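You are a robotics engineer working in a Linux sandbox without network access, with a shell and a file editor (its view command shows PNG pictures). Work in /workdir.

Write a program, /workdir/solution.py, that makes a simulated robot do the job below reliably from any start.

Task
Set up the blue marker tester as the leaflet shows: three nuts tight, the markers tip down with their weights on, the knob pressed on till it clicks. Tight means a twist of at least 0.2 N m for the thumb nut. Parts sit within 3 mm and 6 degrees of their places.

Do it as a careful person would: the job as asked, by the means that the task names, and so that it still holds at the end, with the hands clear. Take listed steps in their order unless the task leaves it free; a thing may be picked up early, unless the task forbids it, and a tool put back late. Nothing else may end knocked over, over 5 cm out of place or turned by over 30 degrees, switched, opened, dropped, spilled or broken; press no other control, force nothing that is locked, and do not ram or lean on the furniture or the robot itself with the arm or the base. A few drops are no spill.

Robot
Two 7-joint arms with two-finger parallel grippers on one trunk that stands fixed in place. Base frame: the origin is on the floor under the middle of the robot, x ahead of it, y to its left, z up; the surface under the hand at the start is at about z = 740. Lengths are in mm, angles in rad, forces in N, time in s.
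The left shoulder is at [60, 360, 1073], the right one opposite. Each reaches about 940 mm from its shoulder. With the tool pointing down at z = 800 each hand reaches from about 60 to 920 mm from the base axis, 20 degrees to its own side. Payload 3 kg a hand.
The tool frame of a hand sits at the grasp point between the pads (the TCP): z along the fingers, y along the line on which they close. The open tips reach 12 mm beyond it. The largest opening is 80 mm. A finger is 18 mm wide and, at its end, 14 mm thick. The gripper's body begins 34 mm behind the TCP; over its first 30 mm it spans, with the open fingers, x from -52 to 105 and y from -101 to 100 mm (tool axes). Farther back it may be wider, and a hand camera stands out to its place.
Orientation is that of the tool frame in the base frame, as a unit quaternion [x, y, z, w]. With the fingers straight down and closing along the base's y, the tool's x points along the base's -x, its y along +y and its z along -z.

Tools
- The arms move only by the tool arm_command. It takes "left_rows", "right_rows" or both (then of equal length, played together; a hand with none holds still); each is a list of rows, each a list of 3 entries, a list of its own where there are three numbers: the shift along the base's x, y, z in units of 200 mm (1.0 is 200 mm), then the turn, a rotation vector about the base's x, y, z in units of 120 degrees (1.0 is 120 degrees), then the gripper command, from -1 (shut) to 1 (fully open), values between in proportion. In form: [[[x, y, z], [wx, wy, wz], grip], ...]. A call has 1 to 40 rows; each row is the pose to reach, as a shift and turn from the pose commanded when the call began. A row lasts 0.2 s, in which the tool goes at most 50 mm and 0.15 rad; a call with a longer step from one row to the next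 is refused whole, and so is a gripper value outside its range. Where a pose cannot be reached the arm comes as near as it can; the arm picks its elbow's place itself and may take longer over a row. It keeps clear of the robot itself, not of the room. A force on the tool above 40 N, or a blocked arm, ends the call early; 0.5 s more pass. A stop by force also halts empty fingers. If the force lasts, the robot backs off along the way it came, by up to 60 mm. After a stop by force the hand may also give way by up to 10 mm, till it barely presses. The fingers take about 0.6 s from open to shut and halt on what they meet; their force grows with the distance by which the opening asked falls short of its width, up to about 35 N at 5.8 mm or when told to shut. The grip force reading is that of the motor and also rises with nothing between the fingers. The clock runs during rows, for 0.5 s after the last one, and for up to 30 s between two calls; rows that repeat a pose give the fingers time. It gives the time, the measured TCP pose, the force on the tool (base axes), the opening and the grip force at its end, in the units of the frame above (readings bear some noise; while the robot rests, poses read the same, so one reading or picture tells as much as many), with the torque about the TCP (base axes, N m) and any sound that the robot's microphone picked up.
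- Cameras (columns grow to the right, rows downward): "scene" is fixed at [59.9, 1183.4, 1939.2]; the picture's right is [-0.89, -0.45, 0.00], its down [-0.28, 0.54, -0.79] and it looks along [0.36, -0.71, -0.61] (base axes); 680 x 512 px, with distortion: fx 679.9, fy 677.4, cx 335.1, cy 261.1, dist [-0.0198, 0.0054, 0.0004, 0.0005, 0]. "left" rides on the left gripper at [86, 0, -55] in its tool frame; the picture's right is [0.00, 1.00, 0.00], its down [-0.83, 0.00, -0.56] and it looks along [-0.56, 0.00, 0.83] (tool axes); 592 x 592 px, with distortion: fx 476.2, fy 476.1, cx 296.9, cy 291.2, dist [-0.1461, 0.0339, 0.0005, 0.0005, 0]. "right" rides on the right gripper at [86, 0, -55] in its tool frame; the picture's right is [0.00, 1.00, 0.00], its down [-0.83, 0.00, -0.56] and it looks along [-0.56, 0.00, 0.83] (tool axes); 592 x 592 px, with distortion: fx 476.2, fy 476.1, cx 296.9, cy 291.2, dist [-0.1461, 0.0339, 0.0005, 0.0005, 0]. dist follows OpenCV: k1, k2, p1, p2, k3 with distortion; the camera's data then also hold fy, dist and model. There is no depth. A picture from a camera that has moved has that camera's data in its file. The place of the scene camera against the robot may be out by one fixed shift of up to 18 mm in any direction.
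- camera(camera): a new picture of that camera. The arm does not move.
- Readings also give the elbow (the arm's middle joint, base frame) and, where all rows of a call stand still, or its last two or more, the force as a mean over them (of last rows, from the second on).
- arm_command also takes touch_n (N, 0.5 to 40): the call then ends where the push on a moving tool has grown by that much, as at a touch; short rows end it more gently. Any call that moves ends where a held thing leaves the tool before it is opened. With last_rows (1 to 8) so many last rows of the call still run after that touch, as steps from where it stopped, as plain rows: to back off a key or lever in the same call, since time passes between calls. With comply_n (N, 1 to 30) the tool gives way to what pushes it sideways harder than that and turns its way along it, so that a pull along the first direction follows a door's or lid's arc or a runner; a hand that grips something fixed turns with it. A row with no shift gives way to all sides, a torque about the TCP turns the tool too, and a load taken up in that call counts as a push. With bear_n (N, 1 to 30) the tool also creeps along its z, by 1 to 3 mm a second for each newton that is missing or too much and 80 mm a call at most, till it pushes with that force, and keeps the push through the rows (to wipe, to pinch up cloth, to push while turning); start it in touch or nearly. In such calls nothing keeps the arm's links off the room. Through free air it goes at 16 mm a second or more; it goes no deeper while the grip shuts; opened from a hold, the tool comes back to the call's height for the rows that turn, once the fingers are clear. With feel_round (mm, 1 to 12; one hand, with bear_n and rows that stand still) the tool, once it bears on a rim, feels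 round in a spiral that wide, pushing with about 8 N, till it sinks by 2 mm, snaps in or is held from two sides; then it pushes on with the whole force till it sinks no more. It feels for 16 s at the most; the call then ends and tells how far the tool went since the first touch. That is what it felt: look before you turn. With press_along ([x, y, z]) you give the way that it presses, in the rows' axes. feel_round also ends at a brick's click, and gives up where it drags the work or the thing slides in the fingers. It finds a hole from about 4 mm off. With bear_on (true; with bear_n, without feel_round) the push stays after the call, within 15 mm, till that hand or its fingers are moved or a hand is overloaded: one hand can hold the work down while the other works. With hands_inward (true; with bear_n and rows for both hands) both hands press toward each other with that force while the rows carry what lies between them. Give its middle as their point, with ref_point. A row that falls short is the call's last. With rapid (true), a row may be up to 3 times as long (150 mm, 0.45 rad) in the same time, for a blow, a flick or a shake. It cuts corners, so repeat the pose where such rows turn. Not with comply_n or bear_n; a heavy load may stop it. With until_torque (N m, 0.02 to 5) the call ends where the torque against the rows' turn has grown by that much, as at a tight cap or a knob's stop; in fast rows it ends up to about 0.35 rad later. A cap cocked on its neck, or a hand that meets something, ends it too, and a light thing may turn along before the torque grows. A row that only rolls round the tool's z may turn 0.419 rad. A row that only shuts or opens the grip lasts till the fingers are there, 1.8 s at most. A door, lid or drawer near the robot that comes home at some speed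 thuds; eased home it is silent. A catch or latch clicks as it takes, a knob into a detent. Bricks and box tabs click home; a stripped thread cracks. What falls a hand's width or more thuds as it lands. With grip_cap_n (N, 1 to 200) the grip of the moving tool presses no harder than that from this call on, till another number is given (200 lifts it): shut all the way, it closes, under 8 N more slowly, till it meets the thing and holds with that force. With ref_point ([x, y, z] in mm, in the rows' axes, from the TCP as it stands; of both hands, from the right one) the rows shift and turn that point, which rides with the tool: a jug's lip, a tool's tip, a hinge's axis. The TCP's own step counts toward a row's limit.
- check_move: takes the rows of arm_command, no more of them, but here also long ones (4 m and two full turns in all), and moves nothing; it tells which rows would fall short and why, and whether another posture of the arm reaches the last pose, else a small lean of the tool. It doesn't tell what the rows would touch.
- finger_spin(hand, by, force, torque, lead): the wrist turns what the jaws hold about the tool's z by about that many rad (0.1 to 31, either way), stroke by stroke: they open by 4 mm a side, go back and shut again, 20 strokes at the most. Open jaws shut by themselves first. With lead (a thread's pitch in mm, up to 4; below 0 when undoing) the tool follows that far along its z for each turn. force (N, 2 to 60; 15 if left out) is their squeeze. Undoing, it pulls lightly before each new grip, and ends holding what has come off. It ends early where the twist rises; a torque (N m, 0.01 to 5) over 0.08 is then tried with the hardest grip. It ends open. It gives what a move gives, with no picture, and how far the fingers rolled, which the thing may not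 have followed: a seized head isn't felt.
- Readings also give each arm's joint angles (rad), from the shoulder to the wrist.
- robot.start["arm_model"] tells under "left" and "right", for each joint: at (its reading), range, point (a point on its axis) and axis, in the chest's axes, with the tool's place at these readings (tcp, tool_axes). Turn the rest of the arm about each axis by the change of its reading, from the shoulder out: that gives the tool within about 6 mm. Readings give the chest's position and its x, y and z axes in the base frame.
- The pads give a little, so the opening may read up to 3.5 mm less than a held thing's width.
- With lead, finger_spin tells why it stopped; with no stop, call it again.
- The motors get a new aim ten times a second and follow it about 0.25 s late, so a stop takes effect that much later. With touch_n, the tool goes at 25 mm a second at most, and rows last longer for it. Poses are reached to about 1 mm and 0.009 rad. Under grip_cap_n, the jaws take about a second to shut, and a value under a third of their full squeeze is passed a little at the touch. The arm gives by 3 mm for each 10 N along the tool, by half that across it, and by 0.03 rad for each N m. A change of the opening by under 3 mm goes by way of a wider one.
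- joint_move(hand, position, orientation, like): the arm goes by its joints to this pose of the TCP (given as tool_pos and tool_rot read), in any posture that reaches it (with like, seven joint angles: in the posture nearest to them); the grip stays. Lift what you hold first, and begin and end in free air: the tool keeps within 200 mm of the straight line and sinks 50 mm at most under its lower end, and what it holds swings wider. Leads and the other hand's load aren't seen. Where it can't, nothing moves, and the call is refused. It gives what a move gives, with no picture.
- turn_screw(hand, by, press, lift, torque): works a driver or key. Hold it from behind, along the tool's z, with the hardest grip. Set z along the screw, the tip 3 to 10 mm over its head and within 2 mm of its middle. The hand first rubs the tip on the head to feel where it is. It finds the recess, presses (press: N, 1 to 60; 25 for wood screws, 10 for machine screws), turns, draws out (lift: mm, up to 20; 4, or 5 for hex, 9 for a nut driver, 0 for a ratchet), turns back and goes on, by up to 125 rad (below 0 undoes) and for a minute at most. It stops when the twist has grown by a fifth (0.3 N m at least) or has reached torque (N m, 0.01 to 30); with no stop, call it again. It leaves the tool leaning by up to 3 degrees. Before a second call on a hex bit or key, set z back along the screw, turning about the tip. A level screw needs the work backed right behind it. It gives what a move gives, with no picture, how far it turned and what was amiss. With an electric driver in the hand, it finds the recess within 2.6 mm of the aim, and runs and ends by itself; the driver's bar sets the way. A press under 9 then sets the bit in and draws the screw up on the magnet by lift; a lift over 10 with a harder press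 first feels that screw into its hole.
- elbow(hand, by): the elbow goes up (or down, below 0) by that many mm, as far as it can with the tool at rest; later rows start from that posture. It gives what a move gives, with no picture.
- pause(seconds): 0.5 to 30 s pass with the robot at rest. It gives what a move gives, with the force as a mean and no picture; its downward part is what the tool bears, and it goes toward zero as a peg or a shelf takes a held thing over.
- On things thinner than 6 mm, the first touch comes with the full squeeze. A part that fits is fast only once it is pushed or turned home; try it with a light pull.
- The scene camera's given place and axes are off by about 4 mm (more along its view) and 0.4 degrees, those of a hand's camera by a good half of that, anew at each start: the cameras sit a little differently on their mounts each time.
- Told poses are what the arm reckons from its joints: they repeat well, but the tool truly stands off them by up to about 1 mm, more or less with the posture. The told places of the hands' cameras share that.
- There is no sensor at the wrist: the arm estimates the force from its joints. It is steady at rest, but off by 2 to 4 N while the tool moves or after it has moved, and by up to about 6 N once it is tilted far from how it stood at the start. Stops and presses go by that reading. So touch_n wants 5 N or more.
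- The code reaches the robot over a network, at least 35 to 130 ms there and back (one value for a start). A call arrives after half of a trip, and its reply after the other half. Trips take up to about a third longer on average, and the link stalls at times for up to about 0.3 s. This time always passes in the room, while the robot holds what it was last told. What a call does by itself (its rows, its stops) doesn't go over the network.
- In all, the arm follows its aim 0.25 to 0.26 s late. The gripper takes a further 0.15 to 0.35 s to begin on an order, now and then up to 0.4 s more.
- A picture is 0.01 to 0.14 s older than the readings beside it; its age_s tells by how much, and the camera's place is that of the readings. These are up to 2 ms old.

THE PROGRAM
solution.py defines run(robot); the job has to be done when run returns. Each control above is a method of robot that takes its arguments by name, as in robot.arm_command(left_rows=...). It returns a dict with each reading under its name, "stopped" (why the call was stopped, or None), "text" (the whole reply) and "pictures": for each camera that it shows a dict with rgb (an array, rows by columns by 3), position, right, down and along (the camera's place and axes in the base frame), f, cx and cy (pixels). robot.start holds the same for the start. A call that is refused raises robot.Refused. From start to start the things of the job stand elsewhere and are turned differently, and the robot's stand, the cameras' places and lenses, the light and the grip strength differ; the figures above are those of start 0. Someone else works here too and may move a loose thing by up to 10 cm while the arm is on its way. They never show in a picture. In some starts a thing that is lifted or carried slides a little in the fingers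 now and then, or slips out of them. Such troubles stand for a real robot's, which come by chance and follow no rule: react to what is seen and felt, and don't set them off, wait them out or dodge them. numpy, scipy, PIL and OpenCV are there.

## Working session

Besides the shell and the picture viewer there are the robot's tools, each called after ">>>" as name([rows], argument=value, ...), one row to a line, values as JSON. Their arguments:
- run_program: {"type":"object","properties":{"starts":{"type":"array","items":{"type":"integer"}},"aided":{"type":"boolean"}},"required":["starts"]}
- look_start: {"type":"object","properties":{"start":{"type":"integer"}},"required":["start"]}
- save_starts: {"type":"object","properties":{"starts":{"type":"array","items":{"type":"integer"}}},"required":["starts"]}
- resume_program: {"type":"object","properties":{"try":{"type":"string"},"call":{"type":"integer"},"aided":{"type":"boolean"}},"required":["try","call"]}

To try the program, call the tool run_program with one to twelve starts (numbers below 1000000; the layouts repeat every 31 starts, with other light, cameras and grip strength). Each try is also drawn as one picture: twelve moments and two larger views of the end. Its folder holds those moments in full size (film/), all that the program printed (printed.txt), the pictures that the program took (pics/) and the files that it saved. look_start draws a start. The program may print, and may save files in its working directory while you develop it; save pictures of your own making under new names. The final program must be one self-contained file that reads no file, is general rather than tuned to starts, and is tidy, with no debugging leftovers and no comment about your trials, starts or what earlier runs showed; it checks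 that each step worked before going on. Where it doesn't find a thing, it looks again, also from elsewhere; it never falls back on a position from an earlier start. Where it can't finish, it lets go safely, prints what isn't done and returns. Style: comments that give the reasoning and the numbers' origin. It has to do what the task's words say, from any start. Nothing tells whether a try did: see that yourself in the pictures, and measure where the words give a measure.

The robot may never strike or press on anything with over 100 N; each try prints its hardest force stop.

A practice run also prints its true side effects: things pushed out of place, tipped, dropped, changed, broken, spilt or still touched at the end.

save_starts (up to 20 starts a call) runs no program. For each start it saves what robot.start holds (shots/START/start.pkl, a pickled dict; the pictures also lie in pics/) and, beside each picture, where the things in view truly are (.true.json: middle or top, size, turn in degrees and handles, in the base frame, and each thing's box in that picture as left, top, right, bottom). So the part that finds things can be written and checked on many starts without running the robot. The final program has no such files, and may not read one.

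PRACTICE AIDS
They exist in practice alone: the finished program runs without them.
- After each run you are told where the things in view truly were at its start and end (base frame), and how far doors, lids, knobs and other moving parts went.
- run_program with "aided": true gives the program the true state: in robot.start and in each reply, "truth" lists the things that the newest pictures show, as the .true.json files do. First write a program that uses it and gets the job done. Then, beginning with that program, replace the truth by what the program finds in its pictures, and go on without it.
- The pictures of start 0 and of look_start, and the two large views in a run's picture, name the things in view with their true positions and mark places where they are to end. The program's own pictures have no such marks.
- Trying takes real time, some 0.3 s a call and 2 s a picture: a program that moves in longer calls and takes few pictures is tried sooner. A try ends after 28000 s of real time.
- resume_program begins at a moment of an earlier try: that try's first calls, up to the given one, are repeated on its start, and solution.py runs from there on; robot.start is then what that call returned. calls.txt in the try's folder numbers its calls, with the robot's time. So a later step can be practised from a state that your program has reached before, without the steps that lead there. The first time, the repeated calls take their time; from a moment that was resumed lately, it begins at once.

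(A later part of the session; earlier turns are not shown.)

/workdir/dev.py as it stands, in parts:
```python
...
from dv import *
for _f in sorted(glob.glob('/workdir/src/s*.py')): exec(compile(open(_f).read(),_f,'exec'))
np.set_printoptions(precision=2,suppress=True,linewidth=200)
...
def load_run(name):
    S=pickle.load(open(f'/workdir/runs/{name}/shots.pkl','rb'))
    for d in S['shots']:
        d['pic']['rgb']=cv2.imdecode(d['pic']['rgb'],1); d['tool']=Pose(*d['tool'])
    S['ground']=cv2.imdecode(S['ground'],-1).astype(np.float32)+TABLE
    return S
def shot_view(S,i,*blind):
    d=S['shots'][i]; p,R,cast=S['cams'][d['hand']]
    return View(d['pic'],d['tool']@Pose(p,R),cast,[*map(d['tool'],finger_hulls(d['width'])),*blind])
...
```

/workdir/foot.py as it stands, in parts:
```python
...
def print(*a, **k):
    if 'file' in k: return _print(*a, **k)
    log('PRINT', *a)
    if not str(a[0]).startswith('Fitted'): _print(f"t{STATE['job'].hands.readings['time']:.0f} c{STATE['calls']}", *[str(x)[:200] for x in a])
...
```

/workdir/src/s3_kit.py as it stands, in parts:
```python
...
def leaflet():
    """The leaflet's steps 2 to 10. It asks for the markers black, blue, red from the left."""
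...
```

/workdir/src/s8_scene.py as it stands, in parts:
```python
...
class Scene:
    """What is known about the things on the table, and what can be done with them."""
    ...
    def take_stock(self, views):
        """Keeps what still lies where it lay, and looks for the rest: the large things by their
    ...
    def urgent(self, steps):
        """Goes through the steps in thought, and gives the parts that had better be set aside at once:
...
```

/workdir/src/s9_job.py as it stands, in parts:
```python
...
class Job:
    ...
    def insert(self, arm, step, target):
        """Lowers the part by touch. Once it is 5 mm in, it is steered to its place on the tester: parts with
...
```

```bash
cd /workdir; export OMP_NUM_THREADS=1; pkill -f /tmp/h.py; cat > /tmp/m1.py <<'EOF'
import sys,resource; sys.path.insert(0,'/workdir')
from dev import *
rss=lambda: resource.getrusage(resource.RUSAGE_SELF).ru_maxrss//1024
S=load_run('040_start47'); S['shots']=S['shots'][:12]; print('loaded',rss())
views=[shot_view(S,i) for i in range(12)]; print('views',rss())
sc=Scene(); import cProfile,pstats
pr=cProfile.Profile(); pr.enable(); sc.take_stock(views); pr.disable(); print('stock',rss())
pstats.Stats(pr).sort_stats('cumtime').print_stats(14)
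pr=cProfile.Profile(); pr.enable(); sc.urgent(leaflet()); pr.disable(); print('urgent',rss())
pstats.Stats(pr).sort_stats('cumtime').print_stats(16)
EOF
python /tmp/m1.py | grep -vE "^$|Ordered|List red|ncalls" | sed 's#/workdir/src/##; s#/usr/.*/##' | cut -c1-130; cat src/s5_search.py
```

```text
loaded 210
views 211
stock 401
         14454700 function calls (14364835 primitive calls) in 46.633 seconds
        1    0.000    0.000   46.633   46.633 s8_scene.py:53(take_stock)
      426    0.366    0.001   27.024    0.063 s2_vision.py:165(fit)
        1    0.003    0.003   23.581   23.581 s5_search.py:189(find_parts)
     9052    0.170    0.000   21.929    0.002 s2_vision.py:103(outline)
     9728    0.220    0.000   19.009    0.002 s1_shapes.py:177(edges)
       39    0.004    0.000   19.000    0.487 s5_search.py:169(identify)
        4    0.000    0.000   17.863    4.466 s4_world.py:91(find_flat)
221883/132342    0.040    0.000   12.672    0.000 {built-in method builtins.max}
       23    0.000    0.000   12.642    0.550 s4_world.py:94(<genexpr>)
        3    0.003    0.001   12.608    4.203 s8_scene.py:83(find_large)
      619    0.006    0.000   10.420    0.017 s5_search.py:147(variants)
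     9728    0.763    0.000    9.700    0.001 s1_shapes.py:174(hides)
    10303    4.281    0.000    9.030    0.001 s4_world.py:51(hides)
     9728    0.088    0.000    8.641    0.001 s1_shapes.py:168(holds)
urgent 401
         24635856 function calls in 43.410 seconds
        1    0.001    0.001   43.410   43.410 s8_scene.py:295(urgent)
       42    0.331    0.008   42.225    1.005 s6_plan.py:277(plan_move)
       21    0.081    0.004   34.096    1.624 s8_scene.py:237(plan_aside)
       18    0.010    0.001   27.564    1.531 s8_scene.py:221(choose)
    17437    0.612    0.000   23.184    0.001 s6_plan.py:102(cheapest)
    36442    5.942    0.000   21.818    0.001 s6_plan.py:92(sinking)
    71404    1.687    0.000   12.456    0.000 s6_plan.py:76(posture_prices)
    36442    3.490    0.000    7.761    0.000 s6_plan.py:62(arm_points)
  1233900    7.104    0.000    7.104    0.000 {method 'reduce' of 'numpy.ufunc' objects}
    71404    1.478    0.000    6.117    0.000 s6_plan.py:46(lean_and_roll)
   171314    0.080    0.000    4.916    0.000 {method 'max' of 'numpy.ndarray' objects}
   142808    0.395    0.000    4.242    0.000 s6_plan.py:42(stretch)
   179250    1.636    0.000    3.851    0.000 s6_plan.py:35(wrist_centres)
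   111078    2.282    0.000    3.762    0.000 s4_world.py:10(cell_of)


# ---------------------------------------------------------------- finding small parts

CHANCE = 0.33  # how well an edge of a wrong guess matches a cluttered picture


def sphere_of_axes(step=15):
    axes = []
    for tilt in np.radians(np.arange(0, 181, step)):
        for a in np.linspace(0, 2 * np.pi, max(1, round(360 / step * np.sin(tilt))), endpoint=False):
            axes.append([np.sin(tilt) * np.cos(a), np.sin(tilt) * np.sin(a), np.cos(tilt)])
    return np.array(axes)


AXES = sphere_of_axes()
# A long part stands or lies about level, and its heading has to be tried more finely.
LONG_AXES = np.array([UP, *(axis for axis in sphere_of_axes(4.5) if abs(axis[2]) < 0.1)])


def underside(kind, axes):
    """How far a turned part reaches below its middle when its axis points these ways."""
    r, h = kind.shape.bodies[0].outline.T
    up = np.asarray(axes)[..., 2:]
    return np.max(r * np.sqrt(np.maximum(1 - up ** 2, 0)) - h * up, axis=-1)


def explained(view, things, relief):
    """The pixels at which the edges of things that are already known lie."""
    mask = np.zeros(view.usable.shape, np.uint8)
    for thing in things:
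        points, ways = thing.kind.shape.edges(thing.pose, view.eye)
        shown = view.shows(points) & ~relief.hides(points, view.eye)
        ends = view.project(points[shown, None] + ways[shown, None] * thing.kind.shape.step * [[-0.6], [0.6]])
        cv2.polylines(mask, list(ends.round().astype(np.int32)), False, 1)
    return grown(mask > 0, 2.3)


def busy_spots(views, things, relief, zone, wanted):
    """Places in the zone round which the views agree on edges that no known thing accounts for."""
    floor = cv2.morphologyEx(relief.heights, cv2.MORPH_OPEN, disc_kernel(8))
    points = raised(CELLS[zone], floor[zone] + 12)
    total, count = np.zeros((2,) + zone.shape, np.float32)
    for view in views:
        strays = cv2.GaussianBlur(view.crests[0] ** 3 * ~explained(view, things, relief), (0, 0), 1.2)
        uv = view.project(points)
        shown = view.pixel(view.usable, uv)
        shown[shown] = ~relief.hides(points[shown], view.eye)
        total[zone] += shown * np.minimum(view.pixel(strays, uv), 0.3)
        count[zone] += shown
    kernel = disc_kernel(8).astype(np.float32)
    busy = cv2.GaussianBlur(cv2.filter2D(total, -1, kernel) / (cv2.filter2D(count, -1, kernel) + kernel.sum() / 2), (0, 0), 1.5)
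    rows, cols = np.nonzero((busy == grown(busy, 6)) & (busy > 0.015) & zone)
    peaks = CELLS[rows, cols][np.argsort(-busy[rows, cols])]
    # A long part gives several peaks, none of them at its middle.
    middles = [pose.p[:2] for kind in (PILLAR, MARKER) if kind in wanted for pose in
               footprint_matches(kind, busy * zone, 0 * busy, range(0, 180, 10), lying=True, count=18)]
    spots = []
    for xy in [*middles, *peaks]:
        spot = np.r_[xy, floor[cell_of(xy)] + 12]
        if np.mean(relief.at(spot + 12 * AXES) > spot[2]) < 0.4 and all(np.linalg.norm(spot - other) > 10 for other in spots):
            spots.append(spot)
    return spots[:len(wanted) + 14 + len(middles) // 3]


def best_views(views, centre, relief, count=5):
    """The nearest of the views that show a place well."""
    probes = centre + 9 * np.r_[np.eye(3), -np.eye(3)[:2]]
    worth = [np.mean(view.shows(probes) & ~relief.hides(probes, view.eye)) ** 2 / np.linalg.norm(view.eye - centre)
             for view in views]
    return [views[i] for i in np.argsort(worth)[::-1][:count] if worth[i] > 0.25 * max(worth)]


class Site:
    """What the views show round one place, made ready for trying parts on it."""

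    def __init__(self, views, centre, things, relief, reach):
        self.centre, self.relief = np.array(centre, float), relief
        self.views = [view.closer(self.centre, reach) for view in best_views(views, self.centre, relief)]
        near = [thing for thing in things if np.linalg.norm(thing.pose.p - centre) < thing.kind.size + reach + 50]
        self.taken = [explained(view, near, relief) for view in self.views]
        self.ridges = [self.ridge_stack(view, taken) for view, taken in zip(self.views, self.taken)]
        self.solid, self.props = cv2.erode(relief.heights, disc_kernel(1)), grown(relief.heights, 2)
        self.bearing = cv2.morphologyEx(self.props, cv2.MORPH_CLOSE, np.ones((13, 13), np.uint8))
        heights = relief.at(self.centre + 13 * AXES)
        self.floors = np.unique(np.round(np.percentile(heights[heights < heights.min() + 22], [5, 95])))

    @staticmethod
    def ridge_stack(view, taken):
        """Per edge direction and pixel: what an edge there adds to a guess."""
        clear, angle = view.crests
        stack = []
        for way in range(WAYS):
            fitting = clear * np.clip((np.cos(2 * (angle - way * np.pi / WAYS)) - 0.4) / 0.45, 0, 1)
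            near = np.maximum(grown(fitting, 1), 0.7 * grown(fitting, 2.3)) - CHANCE
            stack.append(np.where(taken, np.minimum(near, 0.1), near) * view.usable)
        return np.array(stack, np.float32)

    def tone_share(self, tone, pose=None, kind=None):
        """The share of a part's pixels (or of those round the centre) that have the tone."""
        points = self.centre + 6 * AXES if pose is None else pose(0.8 * kind.shape.skin(4))
        hits = [view.pixel(view.tone(tone), view.project(points))[view.shows(points) & ~self.relief.hides(points, view.eye)]
                for view in self.views]
        return np.concatenate(hits + [[False]]).mean()

    def guesses(self, kind, reach, count=6):
        """The best poses on a grid of places and axes, each resting on a floor that there is here."""
        axes = LONG_AXES if kind.size > 30 else AXES
        steps = np.arange(-reach, reach + 0.1, 1.5)
        shifts = np.array(list(itertools.product(steps, steps, self.floors - self.floors[0])))
        centres = raised(np.tile(self.centre[:2], (len(axes), 1)), self.floors[0] + underside(kind, axes))
        edges, counted = kind.shape.aspects
        scores = np.zeros((len(axes), len(shifts)), np.float32)
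        for view, ridges in zip(self.views, self.ridges):
            sight = unit(view.eye - centres)
            cosine = np.clip((sight * axes).sum(1), -1, 1)
            across = unit(sight - cosine[:, None] * axes)
            frames = np.stack([across, np.cross(axes, across), axes], 1)
            aspect = np.round(np.degrees(np.arccos(cosine)) / 10).astype(int)
            points, ways = edges[aspect, :, :3] @ frames + centres[:, None], edges[aspect, :, 3:] @ frames
            uv = view.project(points)
            way = way_index(view.normals(points, ways, uv))
            shown = counted[aspect] & ~self.relief.hides(points, view.eye)
            size = ridges.shape[1]
            at = way * size ** 2 + uv.round().astype(int) @ [1, size]
            moves = (view.project(self.centre + shifts) - view.project(self.centre)).round().astype(int) @ [1, size]
            for i in range(len(axes)):
                scores[i] += ridges.take(at[i, shown[i], None] + moves, mode='clip').sum(0)
        poses, best = [], scores.max(1)
        while len(poses) < count and best.max() > -np.inf:
            i = np.argmax(best)
            poses.append(Pose(centres[i] + shifts[np.argmax(scores[i])], swing(UP, axes[i])))
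            best[axes @ axes[i] > np.cos(np.radians(25))] = -np.inf
        return poses

    def merit(self, kind, pose):
        """By how many mm of edge per view a pose matches better than chance."""
        total = 0.0
        for view, taken in zip(self.views, self.taken):
            points, uv, normals = view.outline(kind.shape, pose, self.relief)
            if len(points):
                gap, clear = view.nearest_edges(uv, normals, 2)
                match = clear * np.exp(-(gap / 1.5) ** 2) - CHANCE
                total += np.where(view.pixel(taken, uv), np.minimum(match, 0.1), match).sum()
        return total * kind.shape.step / max(len(self.views), 1)

    def variants(self, kind, guess):
        """The fit of a guess, and the same standing or lying flat on the nearest floor if it comes near that."""
        pose = fit(kind.shape, guess, self.views, [2, 2, 0.7, 8, 8, 8], (3, 2, 2, 1.5), self.relief)[0]
        yield pose
        flat = 90 * round(pose.tilt / 90)
        if abs(pose.tilt - flat) < 24:
            axis = unit(pose.axis * ([1, 1, 0] if flat == 90 else UP))
            middles = self.floors + underside(kind, axis)
            pose = Pose(pose.p, swing(UP, axis)).at_height(middles[np.argmin(np.abs(middles - pose.p[2]))])
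            yield fit(kind.shape, pose, self.views, [2, 2, 0, 0, 0, 8], (4, 3, 2, 1.5), self.relief)[0]

    def worth(self, kind, pose):
        """The merit of a pose, less what speaks against it: being inside things, or resting on nothing."""
        points = pose(kind.shape.skin(4))
        sunk = np.mean(self.solid[cell_of(points)] > points[:, 2] + 3)
        if abs(pose.tilt - 90 * round(pose.tilt / 90)) > 0.1:
            propped = np.any(self.props[cell_of(points)] > np.maximum(points[:, 2], self.floors[0] + 5) - 3)
            doubt = 8 if propped else 25
        else:
            doubt = 0 if self.bearing[cell_of(pose.p)] > points[:, 2].min() - 3 else 50
        return self.merit(kind, pose) - 400 * sunk - doubt

    def identify(self, kind, reach, expected=None):
        """The best pose of a part of this kind here, and its worth, to which the right colour adds up to 40.
        A pose that points as the expected one does is favoured, and half as much one that is end for end."""
        def favour(pose):
            angle = 90 if expected is None else degrees_between(pose.axis, expected.axis)
            return 25 * (angle < 15) + 13 * (angle > 165)

        guesses = self.guesses(kind, reach) + ([] if expected is None else [expected, expected @ Pose(R=DOWN)])
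        found = [(self.worth(kind, pose), pose) for guess in guesses for pose in self.variants(kind, guess)]
        worth, pose = max(found, key=lambda entry: entry[0] + favour(entry[1]))
        return worth + 80 * (min(self.tone_share(kind.tone, pose, kind), 0.7) - 0.2), pose


SURE, LIKELY = 55, 20  # worths at which a part is taken at once, and for want of a better one


def haunted(ghosts, kind, pose):
    return any(ghost.kind is kind and np.linalg.norm(ghost.pose.p - pose.p) < 12 for ghost in ghosts)


def find_parts(views, known, ground, wanted, ghosts):
    """Looks for a part of each kind in the list. Those that are sure go first, since what they explain
    brings their neighbours out. ghosts: places where a closer look has found nothing; they come last."""
    zone = ~grown(ground > TABLE, 5)
    wanted, found, tried = list(wanted), [], {}
    while wanted:
        things = known + found
        relief = Relief(ground, things)
        offers = []
        for spot in busy_spots(views, things, relief, zone, wanted):
            key = tuple(spot), sum(np.linalg.norm(thing.pose.p - spot) < 55 for thing in found)
            if key not in tried:
                site = Site(views, spot, things, relief, 22 + max(kind.size for kind in wanted))
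                tried[key] = [(*site.identify(kind, 12), kind) for kind in dict.fromkeys(wanted)
                              if site.views and site.tone_share(kind.tone) > 0.1]
            offers += [(min(worth, LIKELY + 1) if haunted(ghosts, kind, pose) else worth, pose, kind)
                       for worth, pose, kind in tried[key]]
        fresh = []
        for worth, pose, kind in sorted(offers, key=lambda offer: -offer[0]):
            gaps = [np.linalg.norm(thing.pose.p - pose.p) for thing in found + fresh]
            if kind in wanted and min(gaps, default=99) > 17 and worth > (SURE if fresh else LIKELY):
                fresh.append(Thing(kind, pose))
                wanted.remove(kind)
        if not fresh:
            break
        found += fresh
    return found


def colour_shares(views, pose, relief):
    """How much of the band at a marker's upper end has each colour."""
    points = pose(np.outer(np.arange(38, 63, 3), UP))
    shares = {tone: np.concatenate([view.pixel(view.tone(tone), view.project(points))[
        view.shows(points) & ~relief.hides(points, view.eye)] for view in best_views(views, points[4], relief)] + [[False]]).mean()
        for tone in ('red', 'blue')}
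    return {**shares, 'black': 1 - max(shares.values())}
```

```bash
cd /workdir; ls; cat build.sh; wc -l src/*
```

```text
bak
big.pkl
build.sh
collect.py
dev.py
dv.py
foot.py
inject.py
lib0.py
lib1.py
mounts0.pkl
pics
runs
shots
solution.py
src
start0
tab.py
v
worlds.pkl
#!/bin/sh
# ./build.sh -> with the logging footer; ./build.sh final -> without
cd /workdir
cat src/s*.py > solution.py
[ "$1" = final ] || cat foot.py >> solution.py
python -c "import ast;ast.parse(open('/workdir/solution.py').read())" && wc -l solution.py
   196 src/s1_shapes.py
   203 src/s2_vision.py
   180 src/s3_kit.py
   148 src/s4_world.py
   224 src/s5_search.py
   483 src/s6_plan.py
   215 src/s7_arm.py
   325 src/s8_scene.py
   420 src/s9_job.py
  2394 total
```

```bash
cd /workdir; cat src/s9_job.py
```

```text
# ---------------------------------------------------------------- the job

# The survey: where the left and the right camera go, from the tester's middle, and the hands' yaw and
# pitch. From 400 mm over the mat each place is seen twice or more; the last two stops look straight
# down into the gap behind the tester.
SURVEY = (((-270, 400), (-270, 20), 0, 18), ((-270, 200), (-270, -200), 0, 18),
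          ((-90, 170), (-70, -220), 0, 15), ((-70, 400), (-90, 20), 0, 15),
          ((110, 380), (110, 20), 180, 34), ((110, 170), (110, -190), 180, 34))
SURVEY_SHIFTS = (0, 0), (-25, -50), (20, 50), (-40, 20), (10, -90)  # so that no survey repeats the last
HOVER = 18      # mm over a mouth from which the camera sees past the held part
TIGHT = 0.2     # N m, as the task asks
TIP_OFF = 0.8     # mm from the guide's middle; with its tip further off, a marker rolls round to lean away from it
MOST_FAILURES = 8  # of one step


class Job:
    def __init__(self, robot):
        self.hands, self.scene, self.steps = Hands(robot), Scene(), leaflet()
        self.surveys, self.exact = 0, False

    @property
    def undone(self):
        return [step for step in self.steps if not step.thing]

    def work(self):
        """Whatever goes wrong, the answer is the same: empty the hands, look at everything again, go on."""
        while self.undone and self.undone[0].failures < MOST_FAILURES:
            try:
                self.empty_hands()
                self.survey()
                # What can't be got out early may come free once more parts are off the table.
                for thing in self.scene.urgent(self.undone) if self.undone[0].failures < MOST_FAILURES / 2 else ():
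                    self.get_out(thing)
                for _, alike in itertools.groupby(self.undone, key=lambda step: step.kind):
                    for i, step in enumerate(alike):
                        if not i and step.kind in (MARKER, WEIGHT):
                            self.inspect()
                        self.perform(step)
                self.exact = self.inspect()
            except Trouble as trouble:
                print(f'Looking again: {trouble}.')
                for step in self.undone[:1]:
                    step.failures += 1

    def empty_hands(self):
        """Sets down what is held, and lifts both hands clear."""
        for arm in self.hands.arms.values():
            if arm.thing:
                arm.look_past_load()
                self.set_down(arm, self.scene.parking_place(arm))
            elif not arm.opening:
                arm.let_go()
            arm.park(self.scene.room())

    def finish(self):
        """Leaves the hands empty and clear. What can't be taken to a bare place is lowered where it is."""
        for attempt in range(4):
            with contextlib.suppress(Trouble):
                for arm in self.hands.arms.values():
                    if arm.thing and attempt > 1:
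                        arm.feel(arm.pose, arm.pose.at_height(TABLE))
                        arm.let_go()
                return self.empty_hands()

    # ---- looking

    def rough_centre(self):
        """The tester is the one large blue thing in the first pictures."""
        if self.scene.tester:
            return self.scene.tester.pose.p[:2]
        views = [View(picture, Pose(picture['position'], np.array([picture[axis] for axis in ('right', 'down', 'along')]).T),
                      colour_cast([picture])) for picture in self.hands.robot.start['pictures'].values()]
        return footprint_matches(TESTER, *blue_maps(views), range(-45, 45, 5))[0].p[:2]

    def survey(self):
        centre = self.rough_centre() + SURVEY_SHIFTS[self.surveys % len(SURVEY_SHIFTS)]
        self.surveys += 1
        shots = {arm: [] for arm in self.hands.arms.values()}
        for *places, yaw, pitch in SURVEY:
            paths = {arm: arm.leg(arm.pose, looking_from(arm.side, np.r_[centre + at, TABLE + 400], yaw, pitch), opening=80)
                     for arm, at in zip(shots, places)}
            stop = self.hands.drive({arm: rows + rows[-1:] * 2 for arm, rows in paths.items()})
            if stop:
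                raise Trouble(f'an arm met something: {stop}')
            for arm in shots:
                shots[arm].append(arm.picture())
        for arm in shots:
            if not arm.mount:
                pictures = [picture for picture, _, _ in shots[arm]]
                arm.mount, arm.cast = true_mount(pictures[:3], arm.width)[0], colour_cast(pictures)
        self.scene.take_stock([arm.view(*shot) for arm in shots for shot in shots[arm]])

    def examine(self, arm, thing, tool, opening=None, reach=9):
        """Looks at a thing from close by, and gives its pose or None. If it isn't as expected, or
        leans on something, a second picture from another side decides."""
        scene, views = self.scene.less(arm.thing), []
        room, relief = scene.room(), scene.relief(thing)
        top = thing.pose.p + max(thing.skin(4)[:, 2].max() - thing.pose.p[2] - 20, 0) * UP
        while len(views) < 2:
            arm.travel(room, vantage(room, relief, arm.side, tool, opening or arm.width, top, views, arm.bulk), opening)
            views.append(arm.look_past_load() if arm.thing else arm.look())
            seen = scene.find_again(thing, views, reach)
            if seen and agree(thing.kind, seen, thing.pose, 4) and not leans(seen):
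                break
        return seen

    def follow(self, arm, thing, tool, reach=9):
        """Notes where a thing that was just moved has come to."""
        seen = self.examine(arm, thing, tool, reach=reach)
        if not seen:
            raise self.lose(thing)
        thing.pose = seen

    def lose(self, thing):
        self.scene.things.remove(thing)
        self.scene.ghosts.append(thing)
        return Trouble(f'the {thing.kind.name} is not where it was')

    def gauge(self):
        """Looks at the markers from three sides, from so low that their tips show under the bar."""
        scene, centre = self.scene, self.scene.tester.pose([*GUIDES[1], 70])
        room, views = scene.room(), []
        arm = self.hands.use(nearer_side(centre), room)
        for yaw in -48, 0, 48:
            arm.travel(room, looking_from(arm.side, centre + about_z(yaw) @ [-170, 0, 165], yaw, -14), 80)
            views.append(arm.look())
        unseen = scene.gauge(views)
        for step in self.steps[-3:]:
            if step.thing in unseen:
                step.undo()
                raise Trouble(f'{step.title} is not on its marker')

    def inspect(self):
        """The plays of bar, bush and marker add up at the weights, and if these sit right, so does all that is
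        under them. A weight that is nearly 3 mm off is set anew, and a tip that is off is set right beforehand.
        Tells whether all weights are within the 3 mm."""
        scene = self.scene
        # The pictures err by some 0.2 mm, and so the limit starts that much under 3 mm and more. A try may
        # turn out worse than the last, so each round is a little less strict.
        for limit in np.linspace(2.65, 3, 9):
            self.gauge()
            offs = {step: np.linalg.norm(step.thing.pose.p - scene.goal(step).p) for step in self.steps[-3:] if step.thing}
            astray = []
            for marker, weight in zip(self.steps[-6:-3], self.steps[-3:]):
                tip_off = marker.thing and np.linalg.norm(scene.tip_offset(marker, marker.thing.pose)) > TIP_OFF
                if offs[weight] > limit if weight.thing else tip_off:
                    astray.append((tip_off and marker, weight.thing and weight))
            if not astray or limit == 3:
                return all(off < 3 for off in offs.values())
            for marker, weight in astray:
                if weight:
                    thing = weight.thing
                    weight.undo()
                    if marker and (plan := scene.plan_aside(thing)):
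                        self.set_aside(thing, plan)
                if marker:
                    self.reseat(marker)
                if weight:
                    self.perform(weight, anew=True)

    # ---- moving parts

    def take(self, thing, plan, lift=18):
        """Grips a thing and gives the arm; gives None if it lies otherwise than the plan has it."""
        scene, kind = self.scene, thing.kind
        arm = self.hands.use(plan.side, scene.room())
        seen = self.examine(arm, thing, plan.pick, plan.opening)
        if not seen:
            # A part that a new survey has found again at a doubtful place is tried by touch.
            if not haunted(scene.ghosts, kind, thing.pose):
                raise self.lose(thing)
            seen = thing.pose
        moved, same = change(kind, thing.pose, seen), agree(kind, seen, thing.pose, 6)
        thing.pose, pick, room = seen, moved @ plan.pick, scene.room(thing)
        if not same or room.sinking(arm.side, pick.p[None], pick.R[None], kind.width, plan.opening)[0, 0] > 0.5:
            return None
        barred, thing.barred = thing.barred, (*thing.barred, (plan.side, plan.grasp.pitch))
        arm.travel(scene.room(), pick.shifted(18 * approach(pick.R) + 10 * UP), plan.opening)
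        if arm.land(room, pick) > 3:
            raise Trouble(f'the fingers met something at the {kind.name}')
        arm.set_fingers(0)
        if not arm.grips(kind):
            raise self.lose(thing)
        # The pads centre the part between them and square it up.
        arm.thing, arm.grasp, arm.source, thing.barred = thing, plan.grasp, moved @ plan.source, barred
        arm.held = Pose(arm.pose.inverse()(seen.p) * [1, 0, 1], plan.grasp.tool.R.T)
        arm.move(arm.pose.shifted(lift * approach(pick.R)), 8)
        return arm

    def set_down(self, arm, target):
        thing = arm.thing
        if arm.land(self.scene.room(thing), arm.carrying(target), beyond=3) > 12:
            # Till the next survey, a twin of the part stands in for whatever is there.
            self.scene.things.append(Thing(thing.kind, target))
            raise Trouble(f'the place meant for the {thing.kind.name} is taken')
        thing.pose = target if target is arm.source else at_rest(thing.kind, arm.load)
        thing.lodged, thing.barred = False, ()
        arm.let_go()

    def set_aside(self, thing, plan):
        if arm := self.take(thing, plan):
            self.set_down(arm, plan.target)
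            thing.moves += 1
            self.follow(arm, thing, arm.pose.shifted(-20 * UP))

    def rake(self, thing, marker, plan):
        """Draws a part out with a marker, stroke by stroke, till a hand can get at it with room to spare."""
        arm = self.take(marker, plan)
        if not arm:
            return
        scene, lender = self.scene.less(marker), next((step for step in self.steps if step.thing is marker), None)
        if lender:
            lender.undo()
        rake = functools.partial(Rake, scene.relief(thing), arm.side)
        stroke = rake(arm.held, thing).plan()
        for strokes in range(20):
            if not stroke:
                break
            self.follow(arm, thing, stroke[1].shifted(40 * UP), reach=24)
            aside, task = strokes and self.scene.plan_aside(thing), rake(arm.held, thing)
            stroke = None if aside and (aside.picking < 7 or task.arrived) else task.plan()
            if stroke:
                start, end, place = stroke
                arm.travel(scene.room(), start.shifted(38 * UP))
                if not arm.feel(arm.pose, start):
                    arm.feel(start, end)
                    thing.pose, thing.barred = at_rest(thing.kind, Pose([*place, 0], thing.pose.R)), ()
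                # Backing off first keeps the marker from dragging the part up with it.
                back = arm.pose.shifted(2 * unit(start.p - end.p))
                arm.feel(arm.pose, back, back.shifted(38 * UP), force=2 * TOUCH)
        arm.look_past_load()
        if lender:
            self.insert(arm, lender, arm.source)
            self.perform(lender)
        else:
            self.set_down(arm, arm.source)

    def make_way(self, thing):
        """Sets aside the thing or the next one that is in its way. Raking is better than laying markers down.
        If all of these are fitted, one that bears no weight yet is borrowed."""
        found = self.scene.next_aside(thing)
        markers = self.scene.loose(MARKER) or [
            step.thing for step, load in zip(self.steps[-6:-3], self.steps[-3:]) if step.thing and not load.thing]
        if (not found or found[0].kind is MARKER or len(thing.barred) > 1) and (tool := self.scene.choose_rake(thing, markers)):
            self.rake(thing, *tool)
        elif found:
            self.set_aside(*found)
        else:
            thing.barred = ()
            raise Trouble(f'no way to get at the {thing.kind.name}')

    def get_out(self, thing):
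        moves = thing.moves
        for _ in range(10):
            if thing.moves == moves:
                self.make_way(thing)

    def fetch(self, step):
        """Gets the step's part into a hand, in a grasp with which it can be fitted."""
        for _ in range(14):
            thing, plan = self.scene.choose(step)
            if not thing:
                raise Trouble(f'no {step.kind.name} is to be seen')
            if not plan:
                self.make_way(thing)
            elif arm := self.take(thing, plan):
                return arm, plan
        raise Trouble(f'no grasp suits the {step.kind.name}')

    # ---- fitting parts

    def perform(self, step, anew=False):
        thing = None if anew else next(self.parts_for_goal(step), None)
        if not thing:
            arm, plan = self.fetch(step)
            thing = arm.thing
            self.insert(arm, step, plan.target)
        if step.kind is NUT:
            self.check(self.tighten(step, thing), step, thing, 0)
        if step.kind is not WEIGHT:
            thing.pose = self.scene.place(step)
        thing.fitted, thing.lodged, step.thing = True, True, thing
        print(f'Fitted {step.title}.')

    def parts_for_goal(self, step):
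        """After trouble, the part may be at its place already."""
        for thing in self.scene.parts_for(step):
            off = thing.pose.p - self.scene.goal(step).p
            if np.hypot(*off[:2]) < step.slack and -3 < off[2] < step.left_over + 2.5 and (self.hands.clicked or step.kind is not KNOB):
                yield thing

    def aim(self, arm, step, room):
        """From the hover, gives the tool poses that have the part upright at the mouth and at the goal."""
        for _ in range(3):
            goal, mouth = self.scene.sight(step, arm.look_past_load(), arm.thing)
            upright = change(step.kind, arm.load, goal) @ arm.load
            entry = arm.carrying(Pose(mouth - step.kind.bottom * UP, upright.R))
            length, angle = sweep(arm.side, arm.pose, entry.shifted(HOVER * UP))
            if length < 5 and angle < 0.05:
                break
            arm.travel(room, entry.shifted(HOVER * UP))
        return entry, arm.carrying(upright).shifted(step.left_over * UP)

    def insert(self, arm, step, target):
        """Lowers the part by touch. Once it is 5 mm in, it is steered to its place on the tester: parts with
        play would else add their errors up. If it stops short, the hand feels round for the way in."""
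        thing, room = arm.thing, self.scene.room(arm.thing)
        arm.travel(room, arm.carrying(target).shifted((step.depth - step.left_over + HOVER) * UP))
        for attempt in range(3):
            entry, home = self.aim(arm, step, room)
            thing.pose, thing.lodged = self.scene.goal(step).shifted(step.left_over * UP), True
            arm.move(entry.shifted(4 * UP), 8)
            inside = entry.shifted(-min(5, step.depth - step.left_over) * UP)
            if inside.p[2] < home.p[2] + 8:
                arm.feel(arm.pose, inside, home, home.shifted(-4 * UP), force=TOUCH + 6 * (step.kind is KNOB))
            elif not arm.feel(arm.pose, inside, home.shifted(3 * UP)):
                # Each call starts from the measured pose, so each halt takes out the arm's error.
                arm.feel(arm.pose, home.shifted(self.tipping(step) if step.kind is WEIGHT else -4 * UP))
            if self.short(arm, step, home) and attempt:
                arm.play([(arm.pose, 0)] * 2, bear_n=12 + 10 * (step.kind is KNOB), feel_round=4, press_along=[0, 0, -1])
                arm.feel(arm.pose, arm.pose.at_height(home.p[2] - 4))
            if not self.short(arm, step, home):
                if step.kind is BAR:
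                    # To the left end of its play. The arm gives by the rest, which makes about 12 N.
                    arm.move(arm.pose.shifted(self.scene.tester.pose.R @ [0, 3, 0.5]))
                if step.kind is MARKER:
                    self.centre_tip(arm, step)
                arm.let_go()
                return self.check(arm, step, thing, step.left_over)
            arm.move(arm.pose.at_height(entry.p[2] + HOVER), 8)
        raise Trouble(f"{step.title} doesn't go home")

    def centre_tip(self, arm, step):
        """Sets a marker down anew till its tip is right under the guide. Each move errs by some 0.4 mm."""
        down = arm.pose.p[2] - 0.4
        for _ in range(7):
            off = self.scene.sight_tip(step, arm.look(), arm.thing)
            if np.linalg.norm(off) < TIP_OFF / 2:
                break
            tip = arm.load(MARKER.bottom * UP)
            there = (Pose(tip - off, swing(arm.load.axis, UP)) @ Pose(-tip) @ arm.pose).at_height(down)
            arm.play([(pose, 0) for pose in (arm.pose.at_height(down + 3), *[there.shifted(3 * UP)] * 2, there, there)])

    def reseat(self, step):
        """Grips a marker where it stands, to set its tip right."""
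        marker = step.thing
        plan = plan_move(self.scene.room(marker), marker, tip_in_view(marker.pose, 60))
        if plan:
            step.undo()
            if arm := self.take(marker, replace(plan, pick=plan.place, opening=MARKER.width + RELEASE), lift=0):
                self.centre_tip(arm, step)
                arm.let_go()
            self.perform(step)

    def tipping(self, step):
        """From a weight's place to where it is let go, just above its seat: far enough to the side to tip the
        marker over, not so far as to lever its tip. The side is that on which the lean takes it least far off."""
        marker = self.steps[self.steps.index(step) - 3].thing
        guide = self.scene.place(step).p - self.scene.goal(step).p
        return 1.85 * unit(LEVER * self.scene.tip_offset(step, marker.pose) - guide) + 1.2 * UP

    def short(self, arm, step, home):
        off = arm.pose.p - home.p
        if step.kind is KNOB:
            return not self.hands.clicked
        return off[2] > (1.8 if step.kind is NUT else 3) or np.hypot(*off[:2]) > 6

    def check(self, arm, step, thing, height):
        """Looks whether the part, now let go, sits where it should."""
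        goal = thing.pose = self.scene.goal(step).shifted(height * UP)
        self.follow(arm, thing, arm.pose.shifted(-20 * UP))
        if not agree(step.kind, thing.pose, goal, step.slack, 6):
            raise Trouble(f"{step.title} doesn't sit right")

    def tighten(self, step, nut):
        """Turns a nut down stroke by stroke, within the angle in which the hand has room."""
        side, start, degrees = plan_strokes(self.scene.room(nut), self.scene.goal(step))
        if not degrees:
            raise Trouble(f'no room to turn {step.title}')
        arm, wide = self.hands.use(side, self.scene.room()), NUT.width + RELEASE
        seen = self.examine(arm, nut, start, wide)
        if not seen:
            raise self.lose(nut)
        start = start.shifted((seen.p - self.scene.goal(step).p) * [1, 1, 0])
        arm.travel(self.scene.room(), start.shifted(28 * UP), wide)
        if arm.land(self.scene.room(nut), start) > 3:
            raise Trouble(f'the fingers met something at {step.title}')
        arm.set_fingers(0)
        if not arm.grips(NUT):
            raise Trouble(f'{step.title} is not on its thread')
        # All but the last tenth of a turn of the thread runs free.
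        stroke, free = np.radians(degrees), 2 * np.pi * (step.left_over / PITCH - 0.1)
        if seen.p[2] > self.scene.goal(step).p[2] + step.left_over / 2:
            strokes = int(free / stroke) + 1
            arm.run_down(free / strokes, strokes)
        # The torque that is asked must be met twice, since one reading may be wrong. Two more strokes
        # then add a margin, as far as the pads hold.
        met = 0
        for _ in range(int(free / min(stroke, np.pi / 2)) + 4):
            met += arm.twist(min(stroke, np.pi / 2), TIGHT)
            if met == 2:
                for _ in range(2):
                    arm.twist(min(stroke, 1.1), TIGHT + 0.15)
                arm.let_go()
                return arm
        raise Trouble(f"{step.title} doesn't get tight")


def run(robot):
    job = Job(robot)
    try:
        job.work()
    finally:
        job.finish()
        if job.undone:
            print('Not done: ' + ', '.join(step.title for step in job.undone) + '.')
        else:
            print('The tester is set up.' if job.exact else 'All is fitted, but a weight may be over 3 mm off its place.')
```

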